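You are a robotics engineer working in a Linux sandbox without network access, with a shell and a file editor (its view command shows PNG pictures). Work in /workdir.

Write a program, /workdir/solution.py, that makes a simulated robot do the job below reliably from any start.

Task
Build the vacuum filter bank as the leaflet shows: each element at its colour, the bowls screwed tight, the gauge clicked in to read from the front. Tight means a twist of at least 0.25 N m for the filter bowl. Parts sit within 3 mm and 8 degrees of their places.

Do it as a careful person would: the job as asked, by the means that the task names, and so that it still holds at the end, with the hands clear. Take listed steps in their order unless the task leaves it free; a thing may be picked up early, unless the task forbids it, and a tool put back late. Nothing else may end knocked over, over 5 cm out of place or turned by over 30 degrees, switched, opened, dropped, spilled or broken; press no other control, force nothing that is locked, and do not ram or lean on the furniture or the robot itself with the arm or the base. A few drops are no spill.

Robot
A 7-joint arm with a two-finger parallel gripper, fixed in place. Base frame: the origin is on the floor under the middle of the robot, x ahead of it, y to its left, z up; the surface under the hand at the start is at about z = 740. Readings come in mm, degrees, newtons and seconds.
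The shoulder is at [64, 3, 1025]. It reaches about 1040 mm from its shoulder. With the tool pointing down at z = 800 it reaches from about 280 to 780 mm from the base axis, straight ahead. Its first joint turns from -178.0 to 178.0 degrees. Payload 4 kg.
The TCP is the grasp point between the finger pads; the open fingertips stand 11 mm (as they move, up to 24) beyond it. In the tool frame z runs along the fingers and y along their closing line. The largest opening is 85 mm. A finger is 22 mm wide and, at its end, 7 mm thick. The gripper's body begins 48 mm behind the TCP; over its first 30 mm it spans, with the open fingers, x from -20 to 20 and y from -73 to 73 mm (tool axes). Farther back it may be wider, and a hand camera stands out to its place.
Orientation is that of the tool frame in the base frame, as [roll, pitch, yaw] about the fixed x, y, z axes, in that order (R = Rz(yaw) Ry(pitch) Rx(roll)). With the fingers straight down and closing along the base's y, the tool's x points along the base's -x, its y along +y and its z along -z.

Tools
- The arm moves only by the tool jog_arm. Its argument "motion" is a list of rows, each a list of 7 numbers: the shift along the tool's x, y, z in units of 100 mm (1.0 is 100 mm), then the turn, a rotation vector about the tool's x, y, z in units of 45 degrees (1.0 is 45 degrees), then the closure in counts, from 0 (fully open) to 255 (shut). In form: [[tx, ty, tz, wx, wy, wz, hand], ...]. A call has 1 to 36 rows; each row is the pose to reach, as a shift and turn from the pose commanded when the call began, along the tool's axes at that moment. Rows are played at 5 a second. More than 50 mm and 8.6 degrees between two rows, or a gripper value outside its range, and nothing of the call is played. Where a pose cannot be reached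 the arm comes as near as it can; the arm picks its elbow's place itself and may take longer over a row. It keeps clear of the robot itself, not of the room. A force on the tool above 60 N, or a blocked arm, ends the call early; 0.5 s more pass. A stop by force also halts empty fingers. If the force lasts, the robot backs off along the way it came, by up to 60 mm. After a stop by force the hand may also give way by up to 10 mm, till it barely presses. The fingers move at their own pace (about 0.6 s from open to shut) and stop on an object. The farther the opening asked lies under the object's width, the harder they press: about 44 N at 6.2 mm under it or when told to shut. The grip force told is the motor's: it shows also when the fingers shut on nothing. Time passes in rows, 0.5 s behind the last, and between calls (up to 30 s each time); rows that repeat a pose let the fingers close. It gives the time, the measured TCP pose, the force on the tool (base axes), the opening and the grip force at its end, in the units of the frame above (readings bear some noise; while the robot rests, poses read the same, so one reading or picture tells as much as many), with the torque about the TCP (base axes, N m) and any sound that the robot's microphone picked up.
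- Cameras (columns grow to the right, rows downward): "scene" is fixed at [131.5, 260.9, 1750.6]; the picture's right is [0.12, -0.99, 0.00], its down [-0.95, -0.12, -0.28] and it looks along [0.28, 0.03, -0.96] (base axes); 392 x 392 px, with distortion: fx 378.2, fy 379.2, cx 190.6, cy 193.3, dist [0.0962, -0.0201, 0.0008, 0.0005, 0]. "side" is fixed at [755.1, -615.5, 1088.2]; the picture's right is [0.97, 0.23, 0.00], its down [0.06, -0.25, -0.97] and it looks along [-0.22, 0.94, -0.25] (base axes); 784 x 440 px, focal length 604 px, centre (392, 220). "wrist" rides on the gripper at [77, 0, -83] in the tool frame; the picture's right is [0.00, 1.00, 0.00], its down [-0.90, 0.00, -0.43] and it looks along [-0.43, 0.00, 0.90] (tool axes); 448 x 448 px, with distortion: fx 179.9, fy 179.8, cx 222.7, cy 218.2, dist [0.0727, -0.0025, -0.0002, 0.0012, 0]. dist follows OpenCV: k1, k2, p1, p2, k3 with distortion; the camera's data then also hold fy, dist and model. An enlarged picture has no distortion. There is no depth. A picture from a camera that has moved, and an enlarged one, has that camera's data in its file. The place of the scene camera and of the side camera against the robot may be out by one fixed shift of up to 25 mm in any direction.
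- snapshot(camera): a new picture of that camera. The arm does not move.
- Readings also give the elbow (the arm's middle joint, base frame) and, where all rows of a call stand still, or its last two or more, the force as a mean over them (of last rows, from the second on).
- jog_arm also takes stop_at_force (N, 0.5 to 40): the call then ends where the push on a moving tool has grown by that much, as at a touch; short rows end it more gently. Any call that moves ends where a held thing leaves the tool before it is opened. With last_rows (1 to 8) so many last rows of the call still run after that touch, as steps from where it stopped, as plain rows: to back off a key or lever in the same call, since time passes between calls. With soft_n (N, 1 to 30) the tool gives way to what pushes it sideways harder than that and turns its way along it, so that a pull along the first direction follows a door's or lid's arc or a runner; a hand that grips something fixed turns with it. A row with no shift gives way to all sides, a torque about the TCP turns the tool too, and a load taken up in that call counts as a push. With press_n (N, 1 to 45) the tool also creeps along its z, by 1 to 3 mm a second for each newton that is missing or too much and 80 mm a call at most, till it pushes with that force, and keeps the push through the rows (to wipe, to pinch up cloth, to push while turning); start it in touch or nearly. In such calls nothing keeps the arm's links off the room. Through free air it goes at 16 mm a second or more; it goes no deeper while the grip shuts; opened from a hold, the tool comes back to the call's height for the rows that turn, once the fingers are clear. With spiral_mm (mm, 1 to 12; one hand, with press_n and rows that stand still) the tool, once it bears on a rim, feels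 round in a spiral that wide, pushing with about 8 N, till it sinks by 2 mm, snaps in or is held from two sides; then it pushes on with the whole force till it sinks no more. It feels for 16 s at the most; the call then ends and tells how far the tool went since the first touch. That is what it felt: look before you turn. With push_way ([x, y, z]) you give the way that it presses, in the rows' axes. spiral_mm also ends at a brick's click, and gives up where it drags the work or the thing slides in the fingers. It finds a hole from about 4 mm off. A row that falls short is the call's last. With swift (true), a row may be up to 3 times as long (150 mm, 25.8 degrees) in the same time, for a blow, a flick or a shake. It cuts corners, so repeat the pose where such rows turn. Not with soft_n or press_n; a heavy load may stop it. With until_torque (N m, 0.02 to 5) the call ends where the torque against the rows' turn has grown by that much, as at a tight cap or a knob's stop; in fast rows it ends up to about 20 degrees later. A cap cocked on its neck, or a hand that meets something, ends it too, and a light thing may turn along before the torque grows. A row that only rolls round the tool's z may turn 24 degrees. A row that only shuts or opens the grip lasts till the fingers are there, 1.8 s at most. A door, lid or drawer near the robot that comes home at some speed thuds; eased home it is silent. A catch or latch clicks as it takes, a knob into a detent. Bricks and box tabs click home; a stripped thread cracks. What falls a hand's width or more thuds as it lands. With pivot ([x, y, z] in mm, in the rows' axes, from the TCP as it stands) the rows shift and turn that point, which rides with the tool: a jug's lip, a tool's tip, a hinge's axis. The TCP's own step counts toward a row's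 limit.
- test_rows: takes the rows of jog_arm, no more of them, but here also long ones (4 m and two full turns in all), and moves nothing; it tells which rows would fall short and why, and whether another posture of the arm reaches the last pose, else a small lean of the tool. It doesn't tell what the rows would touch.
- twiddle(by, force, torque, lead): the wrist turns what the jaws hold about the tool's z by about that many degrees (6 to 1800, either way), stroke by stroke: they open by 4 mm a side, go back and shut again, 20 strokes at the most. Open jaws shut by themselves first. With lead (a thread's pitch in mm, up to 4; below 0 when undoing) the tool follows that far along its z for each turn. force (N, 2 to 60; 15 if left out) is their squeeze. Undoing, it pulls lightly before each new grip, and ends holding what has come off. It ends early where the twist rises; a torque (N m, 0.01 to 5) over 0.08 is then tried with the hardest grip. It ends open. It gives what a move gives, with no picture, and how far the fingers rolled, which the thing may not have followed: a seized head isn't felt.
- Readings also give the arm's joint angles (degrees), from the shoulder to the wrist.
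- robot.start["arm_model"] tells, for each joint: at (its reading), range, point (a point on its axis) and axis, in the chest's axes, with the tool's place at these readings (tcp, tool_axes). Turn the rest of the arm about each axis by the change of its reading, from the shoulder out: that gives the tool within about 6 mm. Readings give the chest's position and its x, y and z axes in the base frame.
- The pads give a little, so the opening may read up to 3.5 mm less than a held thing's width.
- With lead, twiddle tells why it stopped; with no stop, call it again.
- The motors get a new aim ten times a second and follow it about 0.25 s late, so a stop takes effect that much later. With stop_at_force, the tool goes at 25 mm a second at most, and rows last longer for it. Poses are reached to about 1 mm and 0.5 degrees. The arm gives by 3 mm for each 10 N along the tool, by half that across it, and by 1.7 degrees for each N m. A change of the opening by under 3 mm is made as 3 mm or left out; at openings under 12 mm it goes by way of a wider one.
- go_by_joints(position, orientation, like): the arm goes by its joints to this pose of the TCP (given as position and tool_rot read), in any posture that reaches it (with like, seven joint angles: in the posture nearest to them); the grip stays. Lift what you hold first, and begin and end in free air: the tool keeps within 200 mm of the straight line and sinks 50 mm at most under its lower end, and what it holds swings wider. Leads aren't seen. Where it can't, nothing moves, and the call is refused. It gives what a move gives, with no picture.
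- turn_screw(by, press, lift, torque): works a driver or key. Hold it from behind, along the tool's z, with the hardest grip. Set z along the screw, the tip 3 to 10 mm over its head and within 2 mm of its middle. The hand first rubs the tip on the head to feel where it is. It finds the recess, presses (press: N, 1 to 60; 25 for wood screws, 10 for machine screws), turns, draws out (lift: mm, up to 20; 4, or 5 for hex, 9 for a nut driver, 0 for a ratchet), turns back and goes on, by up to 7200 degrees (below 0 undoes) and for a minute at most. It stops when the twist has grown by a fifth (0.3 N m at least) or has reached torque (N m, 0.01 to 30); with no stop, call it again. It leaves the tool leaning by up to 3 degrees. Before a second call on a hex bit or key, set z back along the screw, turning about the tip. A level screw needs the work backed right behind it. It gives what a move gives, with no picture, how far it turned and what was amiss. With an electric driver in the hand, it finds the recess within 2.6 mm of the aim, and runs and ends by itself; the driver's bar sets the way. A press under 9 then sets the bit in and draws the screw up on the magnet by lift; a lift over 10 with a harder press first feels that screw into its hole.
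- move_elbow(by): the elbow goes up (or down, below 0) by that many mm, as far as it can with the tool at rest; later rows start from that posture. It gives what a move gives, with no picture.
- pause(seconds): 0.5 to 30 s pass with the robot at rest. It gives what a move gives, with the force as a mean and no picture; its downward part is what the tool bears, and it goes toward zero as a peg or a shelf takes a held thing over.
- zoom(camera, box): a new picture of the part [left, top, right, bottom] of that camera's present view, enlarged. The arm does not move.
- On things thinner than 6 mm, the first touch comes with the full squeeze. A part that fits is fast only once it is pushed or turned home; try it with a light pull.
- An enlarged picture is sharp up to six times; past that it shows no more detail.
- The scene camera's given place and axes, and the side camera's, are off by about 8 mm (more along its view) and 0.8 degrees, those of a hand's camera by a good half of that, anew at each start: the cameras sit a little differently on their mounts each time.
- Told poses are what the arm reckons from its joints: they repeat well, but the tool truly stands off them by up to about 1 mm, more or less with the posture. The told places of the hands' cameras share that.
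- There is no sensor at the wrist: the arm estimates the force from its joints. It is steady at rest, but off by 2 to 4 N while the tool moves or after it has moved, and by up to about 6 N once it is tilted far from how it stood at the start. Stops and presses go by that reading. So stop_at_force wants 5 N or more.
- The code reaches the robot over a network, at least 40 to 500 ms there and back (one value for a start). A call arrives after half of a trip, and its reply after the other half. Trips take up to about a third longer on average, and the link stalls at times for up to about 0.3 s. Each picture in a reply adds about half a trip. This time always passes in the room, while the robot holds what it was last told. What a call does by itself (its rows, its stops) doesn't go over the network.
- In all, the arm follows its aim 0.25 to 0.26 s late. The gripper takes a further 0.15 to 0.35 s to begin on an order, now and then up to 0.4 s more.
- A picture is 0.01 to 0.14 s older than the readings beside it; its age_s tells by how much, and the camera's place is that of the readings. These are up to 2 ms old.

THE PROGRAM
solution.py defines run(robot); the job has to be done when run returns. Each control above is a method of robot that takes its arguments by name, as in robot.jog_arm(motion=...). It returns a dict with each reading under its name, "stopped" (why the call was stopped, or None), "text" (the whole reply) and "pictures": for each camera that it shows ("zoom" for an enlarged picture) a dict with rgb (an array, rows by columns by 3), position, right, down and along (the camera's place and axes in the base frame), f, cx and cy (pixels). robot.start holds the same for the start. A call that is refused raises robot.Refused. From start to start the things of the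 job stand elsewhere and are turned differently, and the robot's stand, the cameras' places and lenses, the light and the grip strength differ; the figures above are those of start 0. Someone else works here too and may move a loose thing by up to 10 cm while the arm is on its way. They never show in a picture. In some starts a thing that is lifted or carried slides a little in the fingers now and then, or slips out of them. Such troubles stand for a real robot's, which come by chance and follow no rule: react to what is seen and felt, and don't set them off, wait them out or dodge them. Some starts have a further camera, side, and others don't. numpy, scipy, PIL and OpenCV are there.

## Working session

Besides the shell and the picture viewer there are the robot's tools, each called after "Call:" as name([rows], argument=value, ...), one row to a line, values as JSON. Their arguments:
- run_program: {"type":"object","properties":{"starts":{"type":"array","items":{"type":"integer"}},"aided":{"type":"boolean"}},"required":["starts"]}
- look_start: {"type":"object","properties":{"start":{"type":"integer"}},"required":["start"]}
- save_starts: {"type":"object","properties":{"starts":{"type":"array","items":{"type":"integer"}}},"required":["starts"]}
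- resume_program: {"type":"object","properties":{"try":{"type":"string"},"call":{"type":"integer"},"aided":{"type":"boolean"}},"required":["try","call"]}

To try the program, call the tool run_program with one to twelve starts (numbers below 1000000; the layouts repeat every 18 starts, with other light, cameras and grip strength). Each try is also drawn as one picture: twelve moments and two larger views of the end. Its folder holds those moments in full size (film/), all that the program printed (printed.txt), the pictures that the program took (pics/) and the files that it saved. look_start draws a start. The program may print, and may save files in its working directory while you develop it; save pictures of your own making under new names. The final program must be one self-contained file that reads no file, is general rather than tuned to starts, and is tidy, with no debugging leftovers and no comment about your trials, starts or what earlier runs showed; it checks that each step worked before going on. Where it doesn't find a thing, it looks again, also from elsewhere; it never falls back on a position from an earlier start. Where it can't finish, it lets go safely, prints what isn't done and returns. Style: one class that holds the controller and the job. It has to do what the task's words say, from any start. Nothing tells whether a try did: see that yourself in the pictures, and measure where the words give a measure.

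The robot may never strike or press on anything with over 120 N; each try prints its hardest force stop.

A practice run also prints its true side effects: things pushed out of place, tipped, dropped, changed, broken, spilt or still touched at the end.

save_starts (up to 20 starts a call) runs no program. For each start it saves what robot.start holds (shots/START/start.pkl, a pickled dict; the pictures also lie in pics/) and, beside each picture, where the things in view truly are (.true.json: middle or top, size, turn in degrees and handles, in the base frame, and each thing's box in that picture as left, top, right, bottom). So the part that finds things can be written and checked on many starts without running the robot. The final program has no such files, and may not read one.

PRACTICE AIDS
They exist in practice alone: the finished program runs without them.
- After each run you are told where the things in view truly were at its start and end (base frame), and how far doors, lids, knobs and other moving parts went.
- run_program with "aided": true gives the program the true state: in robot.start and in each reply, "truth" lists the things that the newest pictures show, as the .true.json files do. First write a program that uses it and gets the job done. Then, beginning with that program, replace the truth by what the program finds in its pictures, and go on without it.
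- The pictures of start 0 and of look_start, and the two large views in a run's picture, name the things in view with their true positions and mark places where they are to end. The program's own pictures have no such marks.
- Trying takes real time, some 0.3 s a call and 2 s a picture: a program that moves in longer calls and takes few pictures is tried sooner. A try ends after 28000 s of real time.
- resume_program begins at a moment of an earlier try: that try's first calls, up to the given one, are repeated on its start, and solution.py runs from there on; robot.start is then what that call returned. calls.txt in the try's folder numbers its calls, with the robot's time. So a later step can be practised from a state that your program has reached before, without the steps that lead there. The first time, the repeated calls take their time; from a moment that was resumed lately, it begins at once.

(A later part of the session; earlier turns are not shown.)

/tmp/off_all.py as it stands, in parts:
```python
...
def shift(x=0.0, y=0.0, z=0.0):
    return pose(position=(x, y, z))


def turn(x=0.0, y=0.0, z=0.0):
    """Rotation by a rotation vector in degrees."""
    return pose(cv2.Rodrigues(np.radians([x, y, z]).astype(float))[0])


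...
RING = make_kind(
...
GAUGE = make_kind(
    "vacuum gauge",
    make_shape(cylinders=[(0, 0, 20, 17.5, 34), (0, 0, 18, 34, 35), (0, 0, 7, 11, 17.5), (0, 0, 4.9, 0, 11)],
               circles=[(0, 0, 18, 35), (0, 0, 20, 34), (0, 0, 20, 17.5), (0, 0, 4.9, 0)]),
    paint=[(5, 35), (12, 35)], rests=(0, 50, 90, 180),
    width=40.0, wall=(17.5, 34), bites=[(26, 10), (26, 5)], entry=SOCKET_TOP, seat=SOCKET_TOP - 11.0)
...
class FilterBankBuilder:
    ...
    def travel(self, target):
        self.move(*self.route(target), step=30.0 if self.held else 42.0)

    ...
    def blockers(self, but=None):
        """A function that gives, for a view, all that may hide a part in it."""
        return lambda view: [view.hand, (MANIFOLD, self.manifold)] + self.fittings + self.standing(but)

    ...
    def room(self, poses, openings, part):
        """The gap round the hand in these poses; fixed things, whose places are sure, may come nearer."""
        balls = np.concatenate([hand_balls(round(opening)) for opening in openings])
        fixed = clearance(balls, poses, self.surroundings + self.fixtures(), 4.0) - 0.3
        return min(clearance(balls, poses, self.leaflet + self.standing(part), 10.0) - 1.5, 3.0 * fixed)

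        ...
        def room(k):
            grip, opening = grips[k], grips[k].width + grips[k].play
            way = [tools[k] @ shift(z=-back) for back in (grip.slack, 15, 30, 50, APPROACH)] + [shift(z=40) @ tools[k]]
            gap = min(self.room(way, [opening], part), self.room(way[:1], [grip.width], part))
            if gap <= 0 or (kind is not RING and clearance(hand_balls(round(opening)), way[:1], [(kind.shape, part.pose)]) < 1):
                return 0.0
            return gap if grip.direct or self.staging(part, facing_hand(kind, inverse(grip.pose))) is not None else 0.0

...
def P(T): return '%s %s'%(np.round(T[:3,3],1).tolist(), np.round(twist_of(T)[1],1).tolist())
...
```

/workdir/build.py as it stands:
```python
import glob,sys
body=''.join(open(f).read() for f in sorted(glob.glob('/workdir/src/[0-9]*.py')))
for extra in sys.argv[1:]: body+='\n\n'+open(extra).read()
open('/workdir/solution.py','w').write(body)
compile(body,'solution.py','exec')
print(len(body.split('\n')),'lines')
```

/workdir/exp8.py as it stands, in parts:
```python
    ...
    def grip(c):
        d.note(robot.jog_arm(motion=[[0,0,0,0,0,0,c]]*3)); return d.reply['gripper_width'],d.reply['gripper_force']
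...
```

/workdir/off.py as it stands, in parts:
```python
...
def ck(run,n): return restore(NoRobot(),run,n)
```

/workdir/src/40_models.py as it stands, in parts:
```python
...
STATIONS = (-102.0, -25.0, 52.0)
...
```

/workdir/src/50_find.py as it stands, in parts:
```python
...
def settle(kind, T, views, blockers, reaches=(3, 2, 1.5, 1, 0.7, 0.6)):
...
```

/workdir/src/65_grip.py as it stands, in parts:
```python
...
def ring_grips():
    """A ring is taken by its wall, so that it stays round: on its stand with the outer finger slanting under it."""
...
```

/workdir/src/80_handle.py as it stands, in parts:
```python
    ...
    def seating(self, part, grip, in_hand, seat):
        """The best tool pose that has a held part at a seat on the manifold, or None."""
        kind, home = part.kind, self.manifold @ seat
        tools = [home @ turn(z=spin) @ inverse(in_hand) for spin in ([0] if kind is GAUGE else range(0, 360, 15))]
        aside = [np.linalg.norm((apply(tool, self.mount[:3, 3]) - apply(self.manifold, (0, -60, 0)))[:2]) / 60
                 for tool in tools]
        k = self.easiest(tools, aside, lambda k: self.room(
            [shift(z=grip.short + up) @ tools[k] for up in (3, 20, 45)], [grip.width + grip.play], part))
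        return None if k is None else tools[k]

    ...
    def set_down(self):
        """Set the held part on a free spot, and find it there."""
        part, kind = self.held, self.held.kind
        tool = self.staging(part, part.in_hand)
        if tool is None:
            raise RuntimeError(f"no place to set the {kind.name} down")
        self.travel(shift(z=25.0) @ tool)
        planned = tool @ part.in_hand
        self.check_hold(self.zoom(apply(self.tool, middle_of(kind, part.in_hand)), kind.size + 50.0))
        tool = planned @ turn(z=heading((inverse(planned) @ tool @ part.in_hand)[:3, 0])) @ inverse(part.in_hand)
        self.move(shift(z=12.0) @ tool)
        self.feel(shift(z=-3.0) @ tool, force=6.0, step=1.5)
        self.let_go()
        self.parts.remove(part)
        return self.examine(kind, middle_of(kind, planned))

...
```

```bash
cd /workdir; cat src/10_geom.py src/20_cam.py src/30_edges.py src/40_models.py src/45_parts.py
```

```text
import functools
import itertools
import math
from types import SimpleNamespace as Record

import cv2
import numpy as np
from scipy.spatial.transform import Rotation

UP = np.array([0.0, 0.0, 1.0])


# ---------------------------------------------------------------- poses (4 x 4, mm)

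def unit(v):
    return v / np.maximum(np.linalg.norm(v, axis=-1, keepdims=True), 1e-12)


def pose(rotation=np.eye(3), position=(0.0, 0.0, 0.0)):
    T = np.eye(4)
    T[:3, :3], T[:3, 3] = rotation, position
    return T


def inverse(T):
    return pose(T[:3, :3].T, -T[:3, :3].T @ T[:3, 3])


def apply(T, points):
    return np.asarray(points, float) @ T[:3, :3].T + T[:3, 3]


def shift(x=0.0, y=0.0, z=0.0):
    return pose(position=(x, y, z))


def turn(x=0.0, y=0.0, z=0.0):
    """Rotation by a rotation vector in degrees."""
    return pose(cv2.Rodrigues(np.radians([x, y, z]).astype(float))[0])


def twist_of(T):
    """Shift (mm) and rotation vector (degrees) of a pose."""
    return T[:3, 3].copy(), Rotation.from_matrix(T[:3, :3]).as_rotvec(degrees=True)


def angle_between(a, b):
    return math.degrees(math.acos(np.clip(unit(a) @ unit(b), -1.0, 1.0)))


def heading(v):
    return math.degrees(math.atan2(v[1], v[0]))


def wrap(degrees):
    return (degrees + 180.0) % 360.0 - 180.0


# ---------------------------------------------------------------- cameras

def told_camera(picture):
    """Pose of a picture's camera as told: x right, y down, z along the view."""
    u, _, vt = np.linalg.svd(np.array([picture["right"], picture["down"], picture["along"]], float).T)
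    return pose(u @ vt, picture["position"])


def make_view(picture, camera):
    """A picture, freed of distortion, with its lens data, its camera's pose and its colour gradients."""
    rgb = np.asarray(picture["rgb"], np.float32)
    focal = np.array([picture["f"], picture.get("fy", picture["f"])], float)
    centre = np.array([picture["cx"], picture["cy"]], float) - 0.5
    shown = np.ones(rgb.shape[:2], np.float32)
    if "dist" in picture:
        lens = np.array([[focal[0], 0, centre[0]], [0, focal[1], centre[1]], [0, 0, 1]])
        maps = cv2.initUndistortRectifyMap(lens, np.array(picture["dist"], float), None, lens,
                                           rgb.shape[1::-1], cv2.CV_32FC1)
        rgb = cv2.remap(rgb, *maps, cv2.INTER_LINEAR, borderMode=cv2.BORDER_REPLICATE)
        shown = cv2.remap(shown, *maps, cv2.INTER_NEAREST)
    tone = cv2.GaussianBlur(np.sqrt(rgb + 4.0), (0, 0), 0.8)
    gx, gy = (cv2.Scharr(tone, cv2.CV_32F, dx, 1 - dx, scale=1 / 32) for dx in (1, 0))
    grain = float(np.percentile(np.sqrt((gx ** 2 + gy ** 2).sum(2)), 35))
    return Record(rgb=rgb, open=shown, gx=gx, gy=gy, faint=max(0.06, 2.2 * grain), camera=camera,
                  size=np.array(rgb.shape[1::-1]), focal=focal, centre=centre)


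def project(view, points, camera=None):
    """Pixels of base-frame points; points behind the camera land far outside."""
    camera = view.camera if camera is None else camera
    v = (np.asarray(points, float) - camera[:3, 3]) @ camera[:3, :3]
    return view.centre + view.focal * v[..., :2] / np.maximum(v[..., 2:], 1e-3)


def on_level(view, pixels, z):
    """Where the rays of pixels meet the level plane at height z."""
    flat = (np.asarray(pixels, float) - view.centre) / view.focal
    rays = np.concatenate([flat, np.ones_like(flat[..., :1])], -1) @ view.camera[:3, :3].T
    return view.camera[:3, 3] + rays * (z - view.camera[2, 3]) / np.minimum(rays[..., 2:], -0.02)


def inside(view, pixels, margin=2.0):
    return np.all((pixels >= margin) & (pixels <= view.size - 1 - margin), axis=-1)


def sample(image, pixels):
    """Bilinear samples of an image at an array of pixels."""
    flat = np.clip(pixels, -1e4, 1e4).reshape(1, -1, 2).astype(np.float32)
    parts = [cv2.remap(image, flat[:, k:k + 30000], None, cv2.INTER_LINEAR, borderMode=cv2.BORDER_REPLICATE)[0]
             for k in range(0, flat.shape[1], 30000)]
    values = np.concatenate(parts) if parts else np.zeros((0,) + image.shape[2:], image.dtype)
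    return values.reshape(pixels.shape[:-1] + image.shape[2:])


# ---------------------------------------------------------------- shapes and their edges

def circle_points(x, y, radius, z, count):
    a = np.linspace(0, 2 * np.pi, count, endpoint=False) + 0.03
    return np.stack([x + radius * np.cos(a), y + radius * np.sin(a), np.full_like(a, z)], 1)


def rectangle(x0, x1, y0, y1, z):
    corners = [(x0, y0, z), (x1, y0, z), (x1, y1, z), (x0, y1, z)]
    return list(zip(corners, corners[1:] + corners[:1]))


def make_shape(cylinders=(), circles=(), boxes=(), lines=(), glass=(), dome=None):
    """A rigid shape, by what shows in pictures.

    cylinders and glass (which hides nothing): (x, y, radius, bottom, top), upright.
    circles: (x, y, radius, z).  boxes: (low corner, high corner).  lines: (from, to).
    dome: a rounded shoulder round the z axis (radius, z and size of the rounding).
    """
    points, tangents = [np.zeros((0, 3))], [np.zeros((0, 3))]
    for x, y, r, z in circles:
        points.append(circle_points(x, y, r, z, 24 if r < 7.3 else 36 if r < 14 else 56))
        tangents.append(np.cross(UP, points[-1] - (x, y, z)) / r)
    for start, end in lines:
        start, end = np.array(start, float), np.array(end, float)
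        length = np.linalg.norm(end - start)
        f = np.linspace(0.08, 0.92, 6 if length < 32 else 14 if length < 130 else 30)[:, None]
        points.append(start + f * (end - start))
        tangents.append(np.tile(unit(end - start), (len(f), 1)))
    cylinders, glass = (np.array(c, float).reshape(-1, 5) for c in (cylinders, glass))
    boxes = np.array(boxes, float).reshape(-1, 2, 3)
    corners = np.concatenate([boxes.reshape(-1, 3)] + [[(x - r, y - r, bottom), (x + r, y + r, top)]
                                                       for x, y, r, bottom, top in (*cylinders, *glass)])
    return Record(points=np.concatenate(points), tangents=np.concatenate(tangents), cylinders=cylinders, glass=glass,
                  boxes=boxes, dome=dome, bounds=np.array([corners.min(0), corners.max(0)]))


def hidden_by(shape, points, eye, grow=-0.3):
    """Which points have the shape between them and the eye (all in the shape's frame)."""
    ray = eye - points
    ray = np.where(np.abs(ray) < 1e-9, 1e-9, ray)
    hidden = np.zeros(len(points), bool)
    for x, y, r, bottom, top in shape.cylinders:
        a, b = (bottom - grow - points[:, 2]) / ray[:, 2], (top + grow - points[:, 2]) / ray[:, 2]
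        enter, leave = np.maximum(np.minimum(a, b), 0.0), np.minimum(np.maximum(a, b), 1.0)
        flat = points[:, :2] - (x, y)
        nearest = -(flat * ray[:, :2]).sum(1) / (ray[:, :2] ** 2).sum(1)
        at = np.minimum(np.maximum(nearest, enter), leave)
        hidden |= (enter < leave) & (((flat + at[:, None] * ray[:, :2]) ** 2).sum(1) < (r + grow) ** 2)
    for low, high in shape.boxes:
        a, b = (low - grow - points) / ray, (high + grow - points) / ray
        hidden |= np.maximum(np.minimum(a, b).max(1), 0.0) < np.minimum(np.maximum(a, b).min(1), 1.0)
    return hidden


def outline(shape, eye):
    """The shape's edge points and tangents, with its silhouettes, and which of them the eye sees."""
    points, tangents = [shape.points], [shape.tangents]
    for x, y, r, bottom, top in np.concatenate([shape.cylinders, shape.glass]):
        if top - bottom < 8.5:
            continue
        to_eye = eye[:2] - (x, y)
        distance = np.linalg.norm(to_eye)
        z = np.linspace(bottom + 1.5, top - 1.5, 5 if top - bottom < 25 else 14)
        for side in (-1, 1):
            a = math.atan2(to_eye[1], to_eye[0]) + side * math.acos(min(1.0, r / max(distance, 1e-6)))
            reach = r if distance > r + 0.1 * abs(eye[2]) else 0.0
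            points.append(np.stack([np.full_like(z, x + reach * math.cos(a)),
                                    np.full_like(z, y + reach * math.sin(a)), z], 1))
            tangents.append(np.tile(UP if reach else 0 * UP, (len(z), 1)))
    if shape.dome:
        r, z, size = shape.dome
        out = circle_points(0, 0, 1, 0, 56)
        to_eye = eye - (r + size / 2) * out - (z + size / 2) * UP
        slope = np.arctan(-(to_eye * out).sum(1) / np.where(to_eye[:, 2] == 0, 1e-9, to_eye[:, 2]))[:, None]
        points.append((r + size * np.cos(slope)) * out + (z + size * np.sin(slope)) * UP)
        tangents.append(np.cross(UP, out) * (slope > 0))
    points, tangents = np.concatenate(points), np.concatenate(tangents)
    return points, tangents, tangents.any(1) & ~hidden_by(shape, points, eye)


def unhidden(view, points, blockers):
    """Which base-frame points lie in the picture with none of the blockers (shape, pose) before them."""
    pixels = project(view, points)
    seen = inside(view, pixels) & (sample(view.open, pixels) > 0.5)
    for shape, T in blockers:
        back = inverse(T)
        seen[seen] = ~hidden_by(shape, apply(back, points[seen]), apply(back, view.camera[:3, 3]), grow=0.3)
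    return seen


def visible_edges(shape, T, view, blockers=()):
    """Base-frame points and tangents of a placed shape's edges that show in a view, and their share."""
    points, tangents, seen = outline(shape, apply(inverse(T), view.camera[:3, 3]))
    points, tangents = apply(T, points[seen]), tangents[seen] @ T[:3, :3].T
    seen = unhidden(view, points, blockers)
    return points[seen], tangents[seen], seen.mean() if len(seen) else 0.0


def pixels_per_mm(view, points):
    return view.focal[0] / np.linalg.norm(points - view.camera[:3, 3], axis=-1)


def edge_normals(view, points, tangents):
    """Pixels of base-frame edge points and the edges' normals in the picture."""
    pixels = project(view, points)
    along = unit(project(view, points + 0.2 * tangents) - pixels)
    return pixels, np.stack([-along[:, 1], along[:, 0]], 1)


def nearest_edges(view, pixels, normals, reach):
    """Search along each normal, up to reach pixels, for an edge that runs the same way.

    Gives the offsets of the edges found and a weight for each, from 0 to 1.
    """
    steps = np.arange(-math.ceil(reach) - 1, math.ceil(reach) + 1.1, 0.5)
    along = np.stack([normals[:, 1], -normals[:, 0]], 1)
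    grid = (pixels[:, None, None] + steps[None, :, None, None] * normals[:, None, None]
            + np.array([-1.5, 0.0, 1.5])[None, None, :, None] * along[:, None, None])
    gx, gy = sample(view.gx, grid).mean(2), sample(view.gy, grid).mean(2)
    across = np.linalg.norm(gx * normals[:, None, :1] + gy * normals[:, None, 1:], axis=2)
    askew = np.linalg.norm(gx * along[:, None, :1] + gy * along[:, None, 1:], axis=2)
    left, mid, right = across[:, :-2], across[:, 1:-1], across[:, 2:]
    quality = mid ** 2 / (mid ** 2 + 8 * askew[:, 1:-1] ** 2 + view.faint ** 2)
    merit = np.where((mid >= left) & (mid > right), quality * mid ** 0.3, 0.0)
    merit *= np.exp(-0.5 * (steps[1:-1] / (0.7 * reach)) ** 2)
    at = np.arange(len(pixels)), merit.argmax(1)
    bend = np.minimum(left[at] - 2 * mid[at] + right[at], -1e-6)
    offsets = steps[1:-1][at[1]] + 0.25 * np.clip((left[at] - right[at]) / bend, -1, 1)
    return offsets, np.where(merit[at] > 0, quality[at], 0.0)


def match_edges(shape, T, view, blockers, reach):
    """Pair a placed shape's edge points with edges of the picture up to reach mm away."""
    points, tangents, share = visible_edges(shape, T, view, blockers)
    if len(points) < 4:
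        return None
    pixels, normals = edge_normals(view, points, tangents)
    scale = pixels_per_mm(view, points)
    offsets, weights = nearest_edges(view, pixels, normals, float(np.clip(reach * scale.mean(), 2.0, 40.0)))
    return Record(view=view, points=points, normals=normals, found=pixels + offsets[:, None] * normals,
                  offsets=offsets, weights=weights, scale=scale, share=share)


def misfit(match, points, camera=None):
    """Distances (mm) of points from the picture's edges that they were paired with."""
    return ((project(match.view, points, camera) - match.found) * match.normals).sum(1) / match.scale


def robust_step(residuals, weights, spread, offset, width):
    """One robust Gauss-Newton step for residuals(step), with a prior of that spread on offset + step."""
    r = residuals(np.zeros(len(spread)))
    J = np.stack([(residuals(step) - r) / 0.01 for step in 0.01 * np.eye(len(spread))], 1)
    prior, step = 1.0 / np.square(spread), np.zeros(len(spread))
    for soft in (2.0 * width, width, width):
        w = weights / (1 + ((r + J @ step) / soft) ** 2) / max(0.6, width) ** 2
        step = -np.linalg.solve(J.T @ (J * w[:, None]) + np.diag(prior), J.T @ (w * r) + prior * offset)
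    return step


def fit(shape, T, views, spread, reaches, blockers=lambda view: (), pivot=(0.0, 0.0, 0.0)):
    """Move a pose till the shape's edges lie on those of the views.

    spread: how far it may be off, as x, y, z (mm) and turns about these axes (degrees) through pivot.
    """
    middle = apply(T, pivot)

    def mover(v):
        return shift(*(middle + v[:3])) @ turn(*v[3:]) @ shift(*-middle)

    state = np.zeros(6)
    for reach in reaches:
        matches = [match_edges(shape, mover(state) @ T, view, blockers(view), reach) for view in views]
        matches = [match for match in matches if match]
        if not matches:
            break
        undo = inverse(mover(state))

        def residuals(step):
            change = mover(state + step) @ undo
            return np.concatenate([misfit(match, apply(change, match.points)) for match in matches])

        width = max(0.3 * reach, 0.4 / matches[0].scale.mean())
        state = state + robust_step(residuals, np.concatenate([m.weights for m in matches]), spread, state, width)
    return mover(state) @ T


def edge_support(shape, T, view, blockers=(), tolerance=0.6):
    """How well the picture bears out a placed shape's edges, from 0 to 1.

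    Edges of every direction have to be there, and a good share of the shape has to be in view.
    """
    match = match_edges(shape, T, view, blockers, 1.5 * tolerance)
    if match is None:
        return 0.0
    borne = match.weights * np.exp(-0.5 * (match.offsets / np.maximum(tolerance * match.scale, 1.1)) ** 2)
    by_direction = np.linalg.solve(match.normals.T @ match.normals + np.eye(2), (match.normals.T * borne) @ match.normals)
    return float((borne.mean() + np.linalg.eigvals(by_direction).real.min()) / 2 * min(1.0, match.share / 0.6))


def blanked(view, things):
    """A copy of a view in which placed shapes show no edges."""
    free = view.open.copy()
    for shape, T in things:
        pieces = [np.array(list(itertools.product(*box.T))) for box in shape.boxes]
        pieces += [np.concatenate([circle_points(x, y, r, z, 16) for z in (bottom, top)])
                   for x, y, r, bottom, top in (*shape.cylinders, *shape.glass)]
        for points in (apply(T, piece) for piece in pieces):
            hull = cv2.convexHull(np.clip(project(view, points), -4000, 4000).round().astype(np.int32))
            cv2.fillConvexPoly(free, hull, 0.0)
            cv2.polylines(free, [hull], True, 0.0, int(min(3 + 2 * pixels_per_mm(view, points[0]), 15)))
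    return Record(**{**vars(view), "open": free, "gx": view.gx * free[..., None], "gy": view.gy * free[..., None]})


def direction_map(view, blur):
    """Per pixel, the direction of the edge there as a unit vector of the doubled angle; nil where flat."""
    xx, yy, xy = ((a * b).sum(2) for a, b in ((view.gx, view.gx), (view.gy, view.gy), (view.gx, view.gy)))
    field = np.dstack([xx - yy, 2 * xy]) / (xx + yy + (1.5 * view.faint) ** 2)[..., None]
    field = cv2.GaussianBlur(field, (0, 0), blur)
    return np.pad((field[..., 0] + 1j * field[..., 1]).astype(np.complex64), 1)


def search(shape, attitudes, places, view, field, count, apart):
    """Try the shape in each attitude (a pose) at each place; gives the best poses that are apart."""
    if not len(places):
        return []
    eye, axes = view.camera[:3, 3], view.camera[:3, :3]
    cell = 0.22 * np.linalg.norm(places.mean(0) - eye)
    cells = np.unique(np.floor((places[:, :2] - places[:, :2].min(0)) / cell), axis=0, return_inverse=True)[1].ravel()
    scores = np.zeros((len(attitudes), len(places)), np.float32)
    for members in (np.flatnonzero(cells == k) for k in range(cells.max() + 1)):
        middle = places[members].mean(0)
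        moves = ((places[members] - middle) @ axes).astype(np.float32)[:, None]
        for k, attitude in enumerate(attitudes):
            T = shift(*middle) @ attitude
            points, tangents, seen = outline(shape, apply(inverse(T), eye))
            chosen = np.flatnonzero(seen)[::1 + seen.sum() // 100]
            points = apply(T, points[chosen])
            normals = edge_normals(view, points, tangents[chosen] @ T[:3, :3].T)[1]
            v = ((points - eye) @ axes).astype(np.float32) + moves
            depth = np.maximum(v[..., 2], 1.0)
            column, row = (np.clip(v[..., i] / depth * float(view.focal[i]) + float(view.centre[i] + 1.5),
                                   0, int(view.size[i]) + 1).astype(np.int32) for i in (0, 1))
            wanted = ((normals[:, 0] - 1j * normals[:, 1]) ** 2).astype(np.complex64)
            main = (wanted * wanted.sum().conjugate()).real > 0
            halves = np.stack([wanted * half / max(half.sum(), 8) for half in (main, ~main)], 1).astype(np.complex64)
            borne = (field.take(row * field.shape[1] + column) @ halves).real
            scores[k, members] = borne.mean(1) + borne.min(1)
    found, turns = [], np.array([a[:3, :3] for a in attitudes])
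    for _ in range(count):
        k, at = np.unravel_index(scores.argmax(), scores.shape)
        if scores[k, at] <= 0:
            break
        found.append((float(scores[k, at]), shift(*places[at]) @ attitudes[k]))
        alike = np.einsum("nij,ij->n", turns, turns[k]) > 1 + 2 * math.cos(math.radians(35))
        scores[np.ix_(alike, np.linalg.norm(places - places[at], axis=1) < apart)] = 0
    return found


# ---------------------------------------------------------------- the things of the job
# Manifold, boards and leaflet: x to the right and y to the back as seen from the front, z up from the table.
# Parts: z along the axis, from the end that goes down.

TABLE_Z = 740.0
BOARD_TOP, STAND_TOP = 8.0, 18.0
STATIONS = (-102.0, -25.0, 52.0)
SOCKET_X = 114.9
BAR_TOP, BOSS_TOP, SPIGOT_TOP, SOCKET_TOP = 30.8, 45.0, 61.0, 43.6


def label_points(x):
    """Points of a station's label that its writing leaves free."""
    return np.array([(x + dx, y, 8.2) for dx in np.linspace(-25, 25, 7) for y in (-50.8, -37.4)])


MANIFOLD = make_shape(
    cylinders=[c for x in STATIONS for c in ((x, 0, 20.4, BAR_TOP, 42.6), (x, 0, 18.55, 42.6, BOSS_TOP),
                                             (x, 0, 4.76, BOSS_TOP, 59.7))] + [(SOCKET_X, 0, 9.6, BAR_TOP, SOCKET_TOP)],
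    circles=[c for x in STATIONS for c in ((x, 0, 20.4, 42.6), (x, 0, 18.55, BOSS_TOP), (x, 0, 4.76, 59.7))]
    + [(SOCKET_X, 0, 9.6, SOCKET_TOP), (SOCKET_X, 0, 5.37, SOCKET_TOP)],
    boxes=[((-134.3, -31.2, 8), (132.5, 31.2, BAR_TOP)), ((-141.5, -56, 0), (137.5, 55.5, 7.5))],
    lines=[line for x in STATIONS for line in rectangle(x - 28, x + 28, -52.5, -35.7, 8.2)]
    + rectangle(-141.5, 137.5, -56, 55.5, 7.5))

BOARD = make_shape(boxes=[((-130, -120, 0), (130, 120, BOARD_TOP))],
                   lines=rectangle(-129.6, 129.6, -119.6, 119.6, 7.3) + rectangle(-55.1, 55.1, -117.3, -105, 8.1))
BOARD_LABEL = ((-55, -117, 0), (55, -105, BOARD_TOP))
RING_STANDS = make_shape(
    cylinders=[c for x in (-85, 0, 85) for c in ((x, -66, 23, 8, 15), (x, -66, 18, 15, 21), (x, 8, 4.5, 8, 17.5))],
    circles=[(x, -66, 18.1, 21) for x in (-85, 0, 85)], boxes=[BOARD_LABEL])
GAUGE_BLOCK = make_shape(cylinders=[(0, -50, 17.5, 8, 22)], boxes=[BOARD_LABEL])

LEAFLET_LEAN = turn(x=62.0)
LEAFLET = make_shape(
    boxes=[((-210, 0, -6), (210, 300, -0.5)), ((-150, 40, -120), (150, 240, -6))],
    lines=rectangle(-210, 210, 0, 300, 0) + [((-202, y, 0), (202, y, 0)) for y in (136, 264)]
    + [((x, 8, 0), (x, 264, 0)) for x in (-101, 0, 101)])


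def make_kind(name, shape, paint, rests, width, wall, bites, entry, seat, either_way=False):
    """A kind of part.

    paint: circles (radius, z) on the surface that bears its colour.  rests: the tilts that it can come to rest in.
    width, wall: its width between the jaws and the stretch of its axis that has this width.
    bites: where on its axis the pads take it and how far their tips pass that point, the best first.
    entry, seat: the heights of its foot, on the manifold, where it meets its mate and where it is home.
    either_way: its two ends are alike.
    """
    skin = [circle_points(0, 0, r, z, 16) for _, _, r, bottom, top in (*shape.cylinders, *shape.glass)
            for z in np.linspace(bottom, top, 2 + int((top - bottom) / 10))]
    skin, height = np.concatenate(skin), shape.bounds[1, 2]
    return Record(name=name, shape=shape, paint=np.concatenate([circle_points(0, 0, r, z, 24) for r, z in paint]),
                  rests=rests, width=width, wall=wall, bites=bites, entry=entry, seat=seat, either_way=either_way,
                  height=height, middle=height / 2 * UP, skin=skin, balls=np.column_stack([skin, np.zeros(len(skin))]),
                  other_way=shift(z=height) @ turn(y=180), size=float(np.linalg.norm(np.ptp(shape.bounds, axis=0)[1:])))


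def hollow(outer, inner, height, bevel=0.0):
    return make_shape(cylinders=[(0, 0, outer, 0, height)],
                      circles=[(0, 0, r, z) for r in (outer, inner) for z in (bevel, height - bevel)])


RING = make_kind(
    "seal ring", hollow(26.0, 20.9, 5.0, bevel=0.7), paint=[(23.4, 0), (23.4, 5)], rests=(0, 25, 50), either_way=True,
    width=52.0, wall=(0, 5), bites=[], entry=BOSS_TOP, seat=BAR_TOP)
TUBE = make_kind(
    "core tube", hollow(8.0, 5.2, 50.0), paint=[(6.5, 0), (6.5, 50)], rests=(0, 90), either_way=True,
    width=16.0, wall=(0, 50), bites=[(37, 10), (34, 4), (32, 1), (32, -2), (20, 0)], entry=SPIGOT_TOP, seat=BOSS_TOP)
ELEMENT = make_kind(
    "filter element", hollow(16.45, 8.7, 42.0), paint=[(12.5, 0), (16.2, 21), (12.5, 42)], rests=(0, 18, 90), either_way=True,
    width=32.9, wall=(0, 42), bites=[(31, 10), (29, 4)], entry=BOSS_TOP + TUBE.height, seat=BOSS_TOP)
BOWL = make_kind(
    "filter bowl",
    make_shape(cylinders=[(0, 0, 25.8, 0, 12.1)], glass=[(0, 0, 24.5, 12.1, 60), (0, 0, 22, 60, 68.4)],
               dome=(15.5, 60, 9), circles=[(0, 0, r, z) for r in (25.8, 21.0) for z in (0, 12.1)]),
    paint=[(23.4, 0), (25.8, 6), (23.4, 12.1)], rests=(0, 91, 180),
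    width=49.0, wall=(13, 60), bites=[(47, 9), (40, 8)], entry=BOSS_TOP + TUBE.height, seat=BAR_TOP + RING.height)
GAUGE = make_kind(
    "vacuum gauge",
    make_shape(cylinders=[(0, 0, 20, 17.5, 34), (0, 0, 18, 34, 35), (0, 0, 7, 11, 17.5), (0, 0, 4.9, 0, 11)],
               circles=[(0, 0, 18, 35), (0, 0, 20, 34), (0, 0, 20, 17.5), (0, 0, 4.9, 0)]),
    paint=[(5, 35), (12, 35)], rests=(0, 50, 90, 180),
    width=40.0, wall=(17.5, 34), bites=[(26, 10), (26, 5)], entry=SOCKET_TOP, seat=SOCKET_TOP - 11.0)
NEEDLE_AT_REST = 210.0


def middle_of(kind, T):
    return apply(T, kind.middle)


def set_on_origin(kind, T):
    """The shift that brings a part's middle over the origin and its lowest point to height nil."""
    return shift(*-middle_of(kind, T)[:2], -apply(T, kind.skin)[:, 2].min())
```

```bash
cd /workdir; cat src/50_find.py src/75_scene.py; cat off.py show.py; tail -30 runs/030_start10/printed.txt
```

```text
# ---------------------------------------------------------------- finding things in pictures

def colour_at(view, points):
    return sample(view.rgb, project(view, points))


def label_colours(view, T):
    """The mean colour of each station's label, for a manifold at T."""
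    return np.array([np.median(colour_at(view, apply(T, label_points(x))), axis=0) for x in STATIONS])


def level_places(view, step, mask=None, z=TABLE_Z):
    """Places on the table, step pixels apart, that the view shows (where a mask is set)."""
    pixels = np.stack(np.meshgrid(np.arange(0, view.size[0], step), np.arange(0, view.size[1], step)), -1)
    pixels = pixels.reshape(-1, 2)
    if mask is not None:
        pixels = pixels[sample(mask.astype(np.float32), pixels) > 0.5]
    places = on_level(view, pixels, z)
    places[:, 2] = TABLE_Z
    distance = np.hypot(places[:, 0], places[:, 1])
    return places[(distance > 240) & (distance < 1020) & (places[:, 0] > -0.35 * distance)]


def find_level(shape, view, places, yaws, lean=np.eye(4), loose=0.01):
    """Poses of a large thing that stands level on the table, the best borne out first: (support, pose)."""
    scale = float(pixels_per_mm(view, places.mean(0))) if len(places) else 1.0
    attitudes, blockers, results = [turn(z=yaw) @ lean for yaw in yaws], [view.hand], []
    for _, T in search(shape, attitudes, places, view, direction_map(view, max(1.5, 3 * scale)), 8, 25.0):
        T = fit(shape, T, [view], (15, 15, loose, 0.01, 0.01, 5), (8, 6, 4, 3, 2), lambda _: blockers)
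        results.append((edge_support(shape, T, view, blockers, tolerance=1.5), T))
    return sorted(results, key=lambda result: -result[0])


def find_manifold(view, least):
    """The manifold's pose in a wide view, with at least that support and a label at each station, or None."""
    step = max(3, int(6 * pixels_per_mm(view, on_level(view, view.size / 2, TABLE_Z))))
    for support, T in find_level(MANIFOLD, view, level_places(view, step), range(0, 360, 5), loose=15.0):
        labels = label_colours(view, T) + 3.0
        bare = colour_at(view, apply(T, [((a + b) / 2, -44, 8) for a, b in zip(STATIONS, STATIONS[1:])])).mean(0) + 3.0
        contrasts = np.linalg.norm(np.log(labels / bare), axis=1)
        if support > least and contrasts.min() > 0.2 and np.ptp(tint(labels), axis=0).min() > 0.3:
            return T
    return None


def calibrate(views, poses, T, blockers):
    """Fit the hand camera's true seat and the manifold's pose T to views of it from several sides.

    poses: the manifold's pose as each view alone shows it.  Gives the seat, in the told camera's frame, and T.
    """
    spread, state = (8, 8, 12, 1, 1, 1, 20, 20, 2, 0.05, 0.05, 5), np.zeros(12)

    def unpack(v):
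        return shift(*v[:3]) @ turn(*v[3:6]), shift(*v[6:9]) @ T @ turn(*v[9:])

    for reach in (1.5, 1.2, 1.0, 0.7):
        matches = [match_edges(MANIFOLD, at, view, blockers(view), reach) for view, at in zip(views, poses)]
        local = [apply(inverse(at), match.points) for match, at in zip(matches, poses)]

        def residuals(step):
            seat, placed = unpack(state + step)
            return np.concatenate([misfit(match, apply(placed, points), match.view.told @ seat)
                                   for match, points in zip(matches, local)])

        for width in (4.0, 1.0, 0.4):
            state = state + robust_step(residuals, np.concatenate([m.weights for m in matches]), spread, state, width)
        seat, placed = unpack(state)
        poses = [placed] * len(views)
        for view in views:
            view.camera = view.told @ seat
    return seat, placed


def ground(points, fixtures):
    """The height of what lies under each point: the table or a fixed thing on it."""
    z = np.full(len(points), TABLE_Z)
    for shape, T in fixtures:
        local = apply(inverse(T), points)[:, :2]
        for low, high in shape.boxes:
            over = np.all((local > low[:2]) & (local < high[:2]), axis=1)
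            z[over] = np.maximum(z[over], TABLE_Z + high[2])
    return z


def tint(colour):
    """A colour's red and blue against its green, whatever its brightness."""
    red, green, blue = np.moveaxis(np.asarray(colour) + 0.02, -1, 0)
    return np.stack([np.log(red / green), np.log(blue / green)], -1)


def part_colour(kind, T, view, blockers=()):
    """The colour that a part at T shows, or None where its coloured surface is out of sight."""
    points = apply(T, kind.paint[~hidden_by(kind.shape, kind.paint, apply(inverse(T), view.camera[:3, 3]))])
    points = points[unhidden(view, points, blockers)] if len(points) else points
    return np.median(colour_at(view, points), axis=0) if len(points) > 5 else None


def station_for(colour, labels):
    """The number of the station whose label has this colour, or None."""
    white = labels[labels.min(1).argmax()]
    wanted = tint(labels / white)
    gaps = np.linalg.norm(tint(colour / white) - wanted, axis=1) / (0.2 + 0.45 * np.linalg.norm(wanted, axis=1))
    k = int(gaps.argmin())
    return k if gaps[k] < 1 and colour.max() > 0.35 * labels[k].max() else None


def right_colour(kind, colour, labels):
    """Whether a part of that kind can have the colour, in the light that the labels show."""
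    if colour is None:
        return kind in (TUBE, GAUGE)
    if kind is ELEMENT:
        return station_for(colour, labels) is not None
    shade = colour / labels[labels.min(1).argmax()]
    if kind is RING:
        return tint(shade)[0] > 0.5
    plain = np.linalg.norm(tint(shade)) < 0.45
    return plain and (shade.mean() < 0.6 if kind is BOWL else shade.mean() > 0.5 if kind is GAUGE else True)


def find_parts(kind, view, fixtures, labels, near=None, within=None):
    """Poses in which a view may show a part of that kind, the best borne out first: (support, pose)."""
    scale = float(pixels_per_mm(view, on_level(view, view.size / 2, TABLE_Z)))
    field, blockers, found = direction_map(view, max(1.0, 1.2 * scale)), [view.hand], []
    busy = cv2.blur(np.abs(field[1:-1, 1:-1]), (1 + int(1.3 * kind.width * scale),) * 2) > 0.06
    for tilt in kind.rests:
        rest, level = set_on_origin(kind, turn(y=tilt)) @ turn(y=tilt), tilt % 180 == 0
        step = max(2, round((1.8 if level and kind is TUBE else 2.8) * scale))
        places = level_places(view, step, busy, TABLE_Z + 4 + apply(rest, kind.middle)[2])
        if near is not None:
            places = places[np.linalg.norm(places[:, :2] - near[:2], axis=1) < within]
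        places[:, 2] = ground(places, fixtures)
        count = 1 + int(35 * math.sin(math.radians(tilt))) // (2 if kind.either_way and tilt == 90 else 1)
        attitudes = [turn(z=yaw) @ rest for yaw in np.arange(count) / count * (180 if kind.either_way and tilt == 90 else 360)]
        for _, T in search(kind.shape, attitudes, places, view, field, 5, 0.6 * kind.width):
            lean = 0.01 if level else 4.0
            T = fit(kind.shape, T, [view], (4, 4, 2.0 * scale, lean, lean, 6), (3, 2, 1.5, 1), lambda _: blockers, kind.middle)
            if right_colour(kind, part_colour(kind, T, view, blockers), labels):
                found.append((edge_support(kind.shape, T, view, blockers) * (1 - tilt / 900), T))
    return sorted(found, key=lambda result: -result[0])


def at_true_height(kind, T, views, blockers):
    """A pose seen in the first view, slid along its line of sight to where the views bear it out best."""
    sight = views[0].camera[:3, 3] - middle_of(kind, T)
    poses = [shift(*(rise * sight / sight[2])) @ T for rise in range(-12, 50, 2)]
    return max(poses, key=lambda P: sum(edge_support(kind.shape, P, view, blockers(view), 1.0) for view in views))


def settle(kind, T, views, blockers, reaches=(3, 2, 1.5, 1, 0.7, 0.6)):
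    """A part's pose fitted to close views; one that is nearly upright on a level is taken to be so."""
    T = fit(kind.shape, T, views, (5, 5, 8, 12, 12, 12), reaches, blockers, kind.middle)
    if kind.either_way and T[2, 2] < 0:
        T = T @ kind.other_way
    if angle_between(T[:3, 2], UP) < 3.5:
        T = shift(*middle_of(kind, T)) @ turn(z=heading(T[:3, 0])) @ shift(*-kind.middle)
        T = fit(kind.shape, T, views, (2, 2, 3, 0.001, 0.001, 0.001), (1, 0.7, 0.6), blockers, kind.middle)
        for level in (TABLE_Z, TABLE_Z + BOARD_TOP, TABLE_Z + STAND_TOP):
            if abs(T[2, 3] - level) < 1.8:
                T[2, 3] = level
    return T


def read_dial(T, view):
    """The gauge's pose with its -y toward the dial's foot, going by the red needle; None if that does not show."""
    angles = np.radians(np.arange(0, 360, 1.0))[:, None]
    radii = np.linspace(5, 12, 15)
    points = apply(T, np.stack([radii * np.cos(angles), radii * np.sin(angles), 0 * angles * radii + GAUGE.height], -1))
    if angle_between(T[:3, 2], view.camera[:3, 3] - T[:3, 3]) > 65 or not unhidden(view, points[:, -1], [view.hand]).all():
        return None
    redness = tint(colour_at(view, points) + 10.0)[..., 0].mean(1)
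    redness -= np.median(redness)
    if redness.max() < 0.15:
        return None
    weights = np.maximum(redness - 0.5 * redness.max(), 0.0)
    return T @ turn(z=math.degrees(np.angle(weights @ np.exp(1j * angles[:, 0]))) - NEEDLE_AT_REST)

    # ------------------------------------------------------------ the fixed things

    def locate_manifold(self):
        """Look round from high up till the manifold is found."""
        first = stance(self.arm, self.tool)[0]
        for bearing, distance in [(first, 400.0), *itertools.product((-30, 10, 50, -70, 90), (420.0, 540.0))]:
            self.move(stance_pose(self.arm, bearing, distance, SAFE_Z), step=42.0)
            guess = find_manifold(self.snapshot(), 0.45)
            if guess is not None:
                bearing, distance = stance(self.arm, guess)[:2]
                self.move(stance_pose(self.arm, bearing, np.clip(distance - 60.0, 330.0, 520.0), SAFE_Z), step=42.0)
                self.manifold = find_manifold(self.zoom(guess[:3, 3], 440.0), 0.55)
                if self.manifold is not None:
                    return
        raise RuntimeError("the manifold is not to be seen")

    def calibrate_camera(self):
        """View the manifold from all round, to learn how the hand camera truly sits and what the labels' colours are."""
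        views, poses = [], []
        for lean, spin in (((0, 0), 0), ((0, -32), 0), ((0, -10), 90), ((30, 0), 80), ((-30, 0), -80), ((0, -10), -90)):
            view = self.look(apply(self.manifold, (0, 0, BAR_TOP)), 290.0, 240.0, lean, spin)
            T = fit(MANIFOLD, self.manifold, [view], (10, 10, 12, 1, 1, 2), (8, 6, 4, 3, 2, 1.5, 1), lambda v: [v.hand])
            if edge_support(MANIFOLD, T, view, [view.hand]) < 0.5:
                T = find_manifold(view, 0.55)
            if T is not None:
                views.append(view)
                poses.append(T)
        if len(views) < 4:
            raise RuntimeError("the manifold is not seen well enough")
        level = shift(*self.manifold[:2, 3], TABLE_Z) @ turn(z=heading(self.manifold[:3, 0]))
        self.camera_seat, self.manifold = calibrate(views, poses, level, lambda v: [v.hand])
        self.mount = self.mount @ self.camera_seat
        self.labels = np.median([label_colours(view, self.manifold) for view in views], axis=0)

    def calibrate_jaws(self):
        """Look at the fingers, to learn how far to the side of the told TCP they truly meet."""
        self.set_jaws(40.0)
        view = self.zoom(self.tool[:3, 3], 90.0)
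        view.camera = inverse(self.tool) @ view.camera
        T = fit(finger_sides(self.width), np.eye(4), [view], (2, 3, 0.01, 0.01, 0.01, 0.01), (2.5, 1.5, 1, 0.7, 0.5))
        if edge_support(finger_sides(self.width), T, view) < 0.5:
            raise RuntimeError("the fingers are not seen well enough")
        self.jaws = self.jaws @ shift(y=T[1, 3])
        self.mount = shift(y=-T[1, 3]) @ view.camera
        self.note(self.reply)

    def locate_leaflet(self):
        """Find the leaflet, which stands tall enough to be in the hand's way."""
        for x in (0, -250, 250):
            view = self.look(apply(self.manifold, (x, 240, 60)), 620.0, 470.0, (0, -28))
            yaws = heading(self.manifold[:3, 0]) + np.arange(-45, 46, 3)
            found = find_level(LEAFLET, view, level_places(view, 5), yaws, LEAFLET_LEAN)
            if found and found[0][0] > 0.4:
                self.leaflet = [(LEAFLET, found[0][1])]
                return

    def note_board(self, view):
        """Add a parts board that the view shows, if it is a new one."""
        view = blanked(view, self.leaflet + [(MANIFOLD, self.manifold)])
        yaws = heading(self.manifold[:3, 0]) + np.arange(-45, 46, 3)
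        for support, T in find_level(BOARD, view, level_places(view, 6), yaws)[:1]:
            if support > 0.5 and all(np.linalg.norm(T[:3, 3] - known[:3, 3]) > 200 for _, known in self.boards):
                has_stands = edge_support(RING_STANDS, T, view, [view.hand], 1.5) > 0.45
                self.boards.append((BOARD, T))
                self.fittings.append((RING_STANDS if has_stands else GAUGE_BLOCK, T))

    # ------------------------------------------------------------ the parts

    def lacking(self, kind):
        return (1 if kind is GAUGE else len(STATIONS)) - sum(part.kind is kind for part in self.parts)

    def in_the_way(self, kind, but=None):
        """The known things that a loose part of that kind cannot reach into."""
        fittings = [(shape, T) for shape, T in self.fittings if not (kind is GAUGE and shape is GAUGE_BLOCK)]
        return fittings + [(MANIFOLD, self.manifold)] + self.standing(but)

    def without_known(self, view, kind):
        """The view with what is known already blanked out; a ring may lie right on a fixed thing."""
        known = self.standing() if kind is RING or self.thorough else self.in_the_way(kind)
        return blanked(view, self.leaflet + known)

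    def blockers(self, but=None):
        """A function that gives, for a view, all that may hide a part in it."""
        return lambda view: [view.hand, (MANIFOLD, self.manifold)] + self.fittings + self.standing(but)

    def survey(self, kinds, first=None):
        """Look over the table, near the point first to begin with, till no part of these kinds is lacking."""
        rounds = [apply(self.manifold, [(x, y, 0) for x, y in spots]) for spots in SURVEY_SPOTS]
        for spots in ([] if first is None else [[first]]) + rounds:
            if not any(self.lacking(kind) for kind in kinds):
                return
            views = []
            for spot in spots:
                try:
                    views.append(self.look(spot, 440.0, 380.0, (0, -8)))
                except RuntimeError as trouble:
                    print(f"skipped a look: {trouble}")
                    continue
                if len(self.boards) < 2:
                    self.note_board(views[-1])
            for kind in kinds:
                self.collect(kind, views)

    def collect(self, kind, views):
        """Examine the likeliest sightings of a kind in wide views, till none of it is lacking."""
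        if not self.lacking(kind):
            return
        sightings = [sighting for view in views for sighting in
                     find_parts(kind, self.without_known(view, kind), self.fixtures(), self.labels)]
        tried = []
        for support, T in sorted(sightings, key=lambda sighting: -sighting[0]):
            middle = middle_of(kind, T)
            taken = tried + [middle_of(part.kind, part.pose) for part in self.parts if not part.placed]
            if support < 0.42 or not self.lacking(kind) or len(tried) > 6:
                break
            if all(np.linalg.norm((middle - other)[:2]) > 0.4 * kind.width + 8 for other in taken):
                tried.append(middle)
                self.examine(kind, middle)

    def examine(self, kind, middle):
        """Look closely from two sides; a part of that kind that is there joins the known ones.  Gives it, or None."""
        size, blockers = kind.size + 65.0, self.blockers()
        first = self.look(middle, size, 215.0, (22, -12))
        alike = [(kind.shape, part.pose) for part in self.parts if part.kind is kind]
        sightings = find_parts(kind, blanked(first, self.leaflet + alike), self.fixtures(), self.labels, middle, 30.0)[:5]
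        if not sightings or sightings[0][0] < 0.35:
            return None
        views = [first, self.look(middle_of(kind, sightings[0][1]), size, 215.0, (-22, -12))]
        poses = [settle(kind, at_true_height(kind, T, views, blockers), views, blockers) for _, T in sightings]
        supports = [np.mean([edge_support(kind.shape, T, view, blockers(view), 0.5) for view in views])
                    * (clearance(kind.balls, [T], self.surroundings + self.boards + self.in_the_way(kind)) > -3.0)
                    for T in poses]
        T = poses[int(np.argmax(supports))]
        colours = [part_colour(kind, T, view, blockers(view)) for view in views]
        if max(supports) < 0.45 or not all(right_colour(kind, colour, self.labels) for colour in colours):
            return None
        part = Record(kind=kind, pose=T, views=views, placed=False, station=None, dial_read=False)
        if kind is ELEMENT:
            part.station = station_for(np.mean(colours, axis=0), self.labels)
            if part.station is None or any(other.kind is kind and other.station == part.station for other in self.parts):
                return None
        if kind is GAUGE:
            readings = [reading for reading in (read_dial(T, view) for view in views) if reading is not None]
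            if readings:
                part.pose, part.dial_read = readings[0], True
            elif T[2, 2] > 0.9:
                return None
        self.parts.append(part)
        return part
import sys,os
os.system('cd /workdir; python3 - <<X\nimport glob\nopen("/tmp/off_all.py","w").write("".join(open(f).read() for f in sorted(glob.glob("/workdir/src/[0-9]*.py")))+"\\n\\n"+open("/workdir/devlog.py").read())\nX')
exec(compile(open('/tmp/off_all.py').read(),'/tmp/off_all.py','exec'))
class NoRobot: start={}; Refused=Exception
def ck(run,n): return restore(NoRobot(),run,n)
# show.py RUN cols n n n...   overlays what was known at the next shot
exec(open('/workdir/t2.py').read())
D,V=load(sys.argv[1]); ims=[]
for a in sys.argv[3:]:
    n=int(a.rstrip('r')); v=V[n]; s=V[min(n+1,len(V)-1)].shot; items=[]
    if not a.endswith('r'):
        items=[(KN[k].shape,T) for k,T,_ in s['parts']]+D.get('leaflet',[])
        if s['manifold'] is not None: items.append((MANIFOLD,s['manifold']))
    im=overlay(v,items,1); cv2.putText(im,'%d %s'%(n,v.tag),(4,16),0,0.55,(255,255,0),2); ims.append(im)
save('/workdir/v/a.png',ims,int(sys.argv[2]))
[  254 #0] jaws -0.88
[  254 #0] grip seal ring at [382. 220. 758.] stance [30, 393, 778, 32, 4, 8] lean 0.0 w 9.0 True 0.3s
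[  260 #1] confirm 0.67 [-0.0, -0.0, 0.0] [0.0, 0.0, -0.0]
[  276 #2] hold 0.74 foot moved [0.32, 0.06, 0.56] y -18.22 swing [-0.6, 0.8, 0.0] w 8.7 29.9
[  276 #2] track 0.86 [-0.8, -0.5, 0.4] [-0.0, 0.0, 0.1] tool-view [0.09, 0.7, 0.1]
[  278 #3] hold 0.77 foot moved [-0.18, -0.11, 0.35] y -18.33 swing [0.0, -0.2, -0.0] w 8.7 29.5
[  278 #3] track 0.86 [-0.2, -0.1, 0.1] [-0.0, -0.0, -0.0] tool-view [0.31, 0.65, -0.36]
[  280 #3] pre off [-0.3, -12.2, -18.6] rot [-0.0, -0.3, 0.0] F [-0.3, -2.3, -1.3] T [0.46, -0.11, 0.61] w 8.7/29.7
[  282 #3] in False off [0.3, -6.4, -10.0] rot [-0.0, -0.3, 0.0] F [0.9, -1.2, -1.9] T [0.33, 0.08, 0.34] w 8.7/29.5
[  290 #4] press0 off [-0.2, 0.4, -13.0] rot [-0.1, -0.2, -0.0] F [2.2, 0.6, 2.1] T [-0.05, 0.29, 0.1] w 43.7/0.0
[  292 #4] press False off [-0.2, -0.1, 1.1] rot [-0.0, 0.2, -0.0] F [-1.8, -0.5, 8.9] T [0.34, -0.19, 0.16] w 44.1/1.8
[  294 #5] after [-0.1, -0.3, -1.2] [-0.1, 0.1, 0.0] 0.92
[  294 #5] grip seal ring at [382. 135. 758.] stance [19, 374, 778, 20, 25, 52] lean 0.0 w 9.0 True 0.2s
[  300 #6] confirm 0.72 [-0.0, 0.0, 0.0] [0.0, -0.0, -0.0]
Traceback (most recent call last):
  File "solution.py", line 1473, in run
    d.pick(part,seat); tool=d.line_up(seat)
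                            ~~~~~~~~~^^^^^^
  File "solution.py", line 1358, in line_up
    self.travel(shift(z=12.0) @ lift @ tool)
                ~~~~~~~~~~~~~~~~~~~~~^~~~~~
ValueError: matmul: Input operand 1 does not have enough dimensions (has 0, gufunc core with signature (n?,k),(k,m?)->(n?,m?) requires 1)
```

View /workdir/start0/pics/000_side.png

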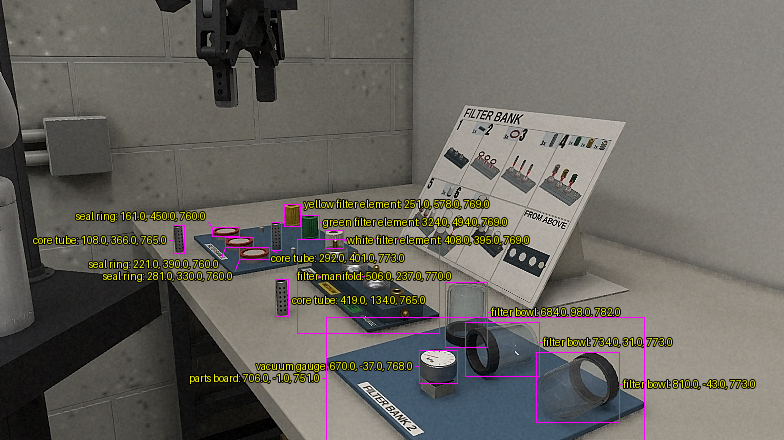

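```bash
cd /workdir; cat > /tmp/a.py <<'E'
exec(open('/workdir/off.py').read())
d=ck('017_start10',88)
for p in d.parts: p.pose=settle(p.kind,p.pose,p.views,d.blockers(p)) if p.kind is not GAUGE else p.pose
for p in d.parts: print(p.kind.name,P(p.pose))
part=[p for p in d.parts if p.kind is RING][0]
for g in ring_grips():
  for k,x in enumerate(STATIONS):
    home=d.manifold@shift(x,0,RING.seat)
    for up in (0,3,6):
      print(g.short,k,up,[round(d.room([shift(z=g.short+up)@home@turn(z=s)@g.pose],[g.width+g.play],part),1) for s in range(0,360,45)])
  break
E
python3 /tmp/a.py; ls v | head -50
```

```text
seal ring [382.1, 219.9, 758.0] [-0.0, -0.0, -119.2]
seal ring [382.1, 134.9, 758.0] [-0.0, -0.0, 0.1]
seal ring [382.0, 305.0, 758.0] [-0.0, 0.0, 0.2]
filter element [512.3, 167.0, 748.0] [-0.0, -0.0, -1.7]
filter element [528.2, 220.1, 748.0] [0.0, -0.0, 0.1]
filter element [531.1, 340.1, 748.0] [-0.0, -0.0, 0.1]
filter bowl [503.4, -485.4, 748.0] [0.0, -0.0, 0.0]
filter bowl [503.5, -315.4, 748.0] [-0.0, -0.0, 0.1]
filter bowl [503.4, -400.4, 748.0] [-0.0, -0.0, 0.2]
vacuum gauge [398.6, -400.2, 751.3] [0.0, -0.0, -90.6]
core tube [456.1, 220.0, 748.0] [-0.0, 0.0, 0.0]
core tube [329.9, 304.2, 748.0] [-0.0, 0.0, 0.0]
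core tube [630.3, 65.7, 740.0] [-0.0, 0.0, 0.0]
11.5 0 0 [-3.1, -3.1, -3.2, -3.2, -3.2, -3.2, -9.5, -3.1]
11.5 0 3 [-2.2, -2.2, -2.2, -2.2, -2.2, -2.2, -6.1, -2.2]
11.5 0 6 [5.4, 5.3, 5.2, 5.2, 5.2, 5.2, -6.1, 5.4]
11.5 1 0 [-3.1, -3.1, -9.5, -3.2, -3.2, -3.2, -9.5, -3.1]
11.5 1 3 [-2.2, -2.2, -6.0, -2.2, -2.2, -2.2, -6.1, -2.2]
11.5 1 6 [5.4, 5.3, -6.0, 5.2, 5.2, 5.2, -6.1, 5.4]
11.5 2 0 [-3.1, -3.1, -9.5, -3.2, -3.2, -3.2, -3.1, -3.1]
11.5 2 3 [-2.2, -2.2, -6.0, -2.2, -2.2, -2.2, -2.2, -2.2]
11.5 2 6 [5.4, 5.3, -6.0, 5.2, 5.2, 5.2, 5.3, 5.4]
a.png
b.png
scenes.png
```

```bash
cd /workdir; python3 - <<'E'
s=open('src/80_handle.py').read()
s=s.replace("[shift(z=grip.short + up) @ tools[k] for up in (3, 20, 45)], [grip.width + grip.play], part))","[shift(z=grip.short + up) @ tools[k] @ shift(z=-grip.slack) for up in (3, 20, 45)], [grip.width + grip.play], part))")
open('src/80_handle.py','w').write(s)
s=open('src/85_fit.py').read()
s=s.replace("""        self.travel(shift(z=12.0) @ lift @ tool)
""","""        if tool is None:
            raise RuntimeError(f"no room to put the {kind.name} in")
        self.travel(shift(z=12.0) @ lift @ tool)
""")
open('src/85_fit.py','w').write(s)
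E
python3 build.py devlog.py exp9.py
```

```text
1496 lines
```

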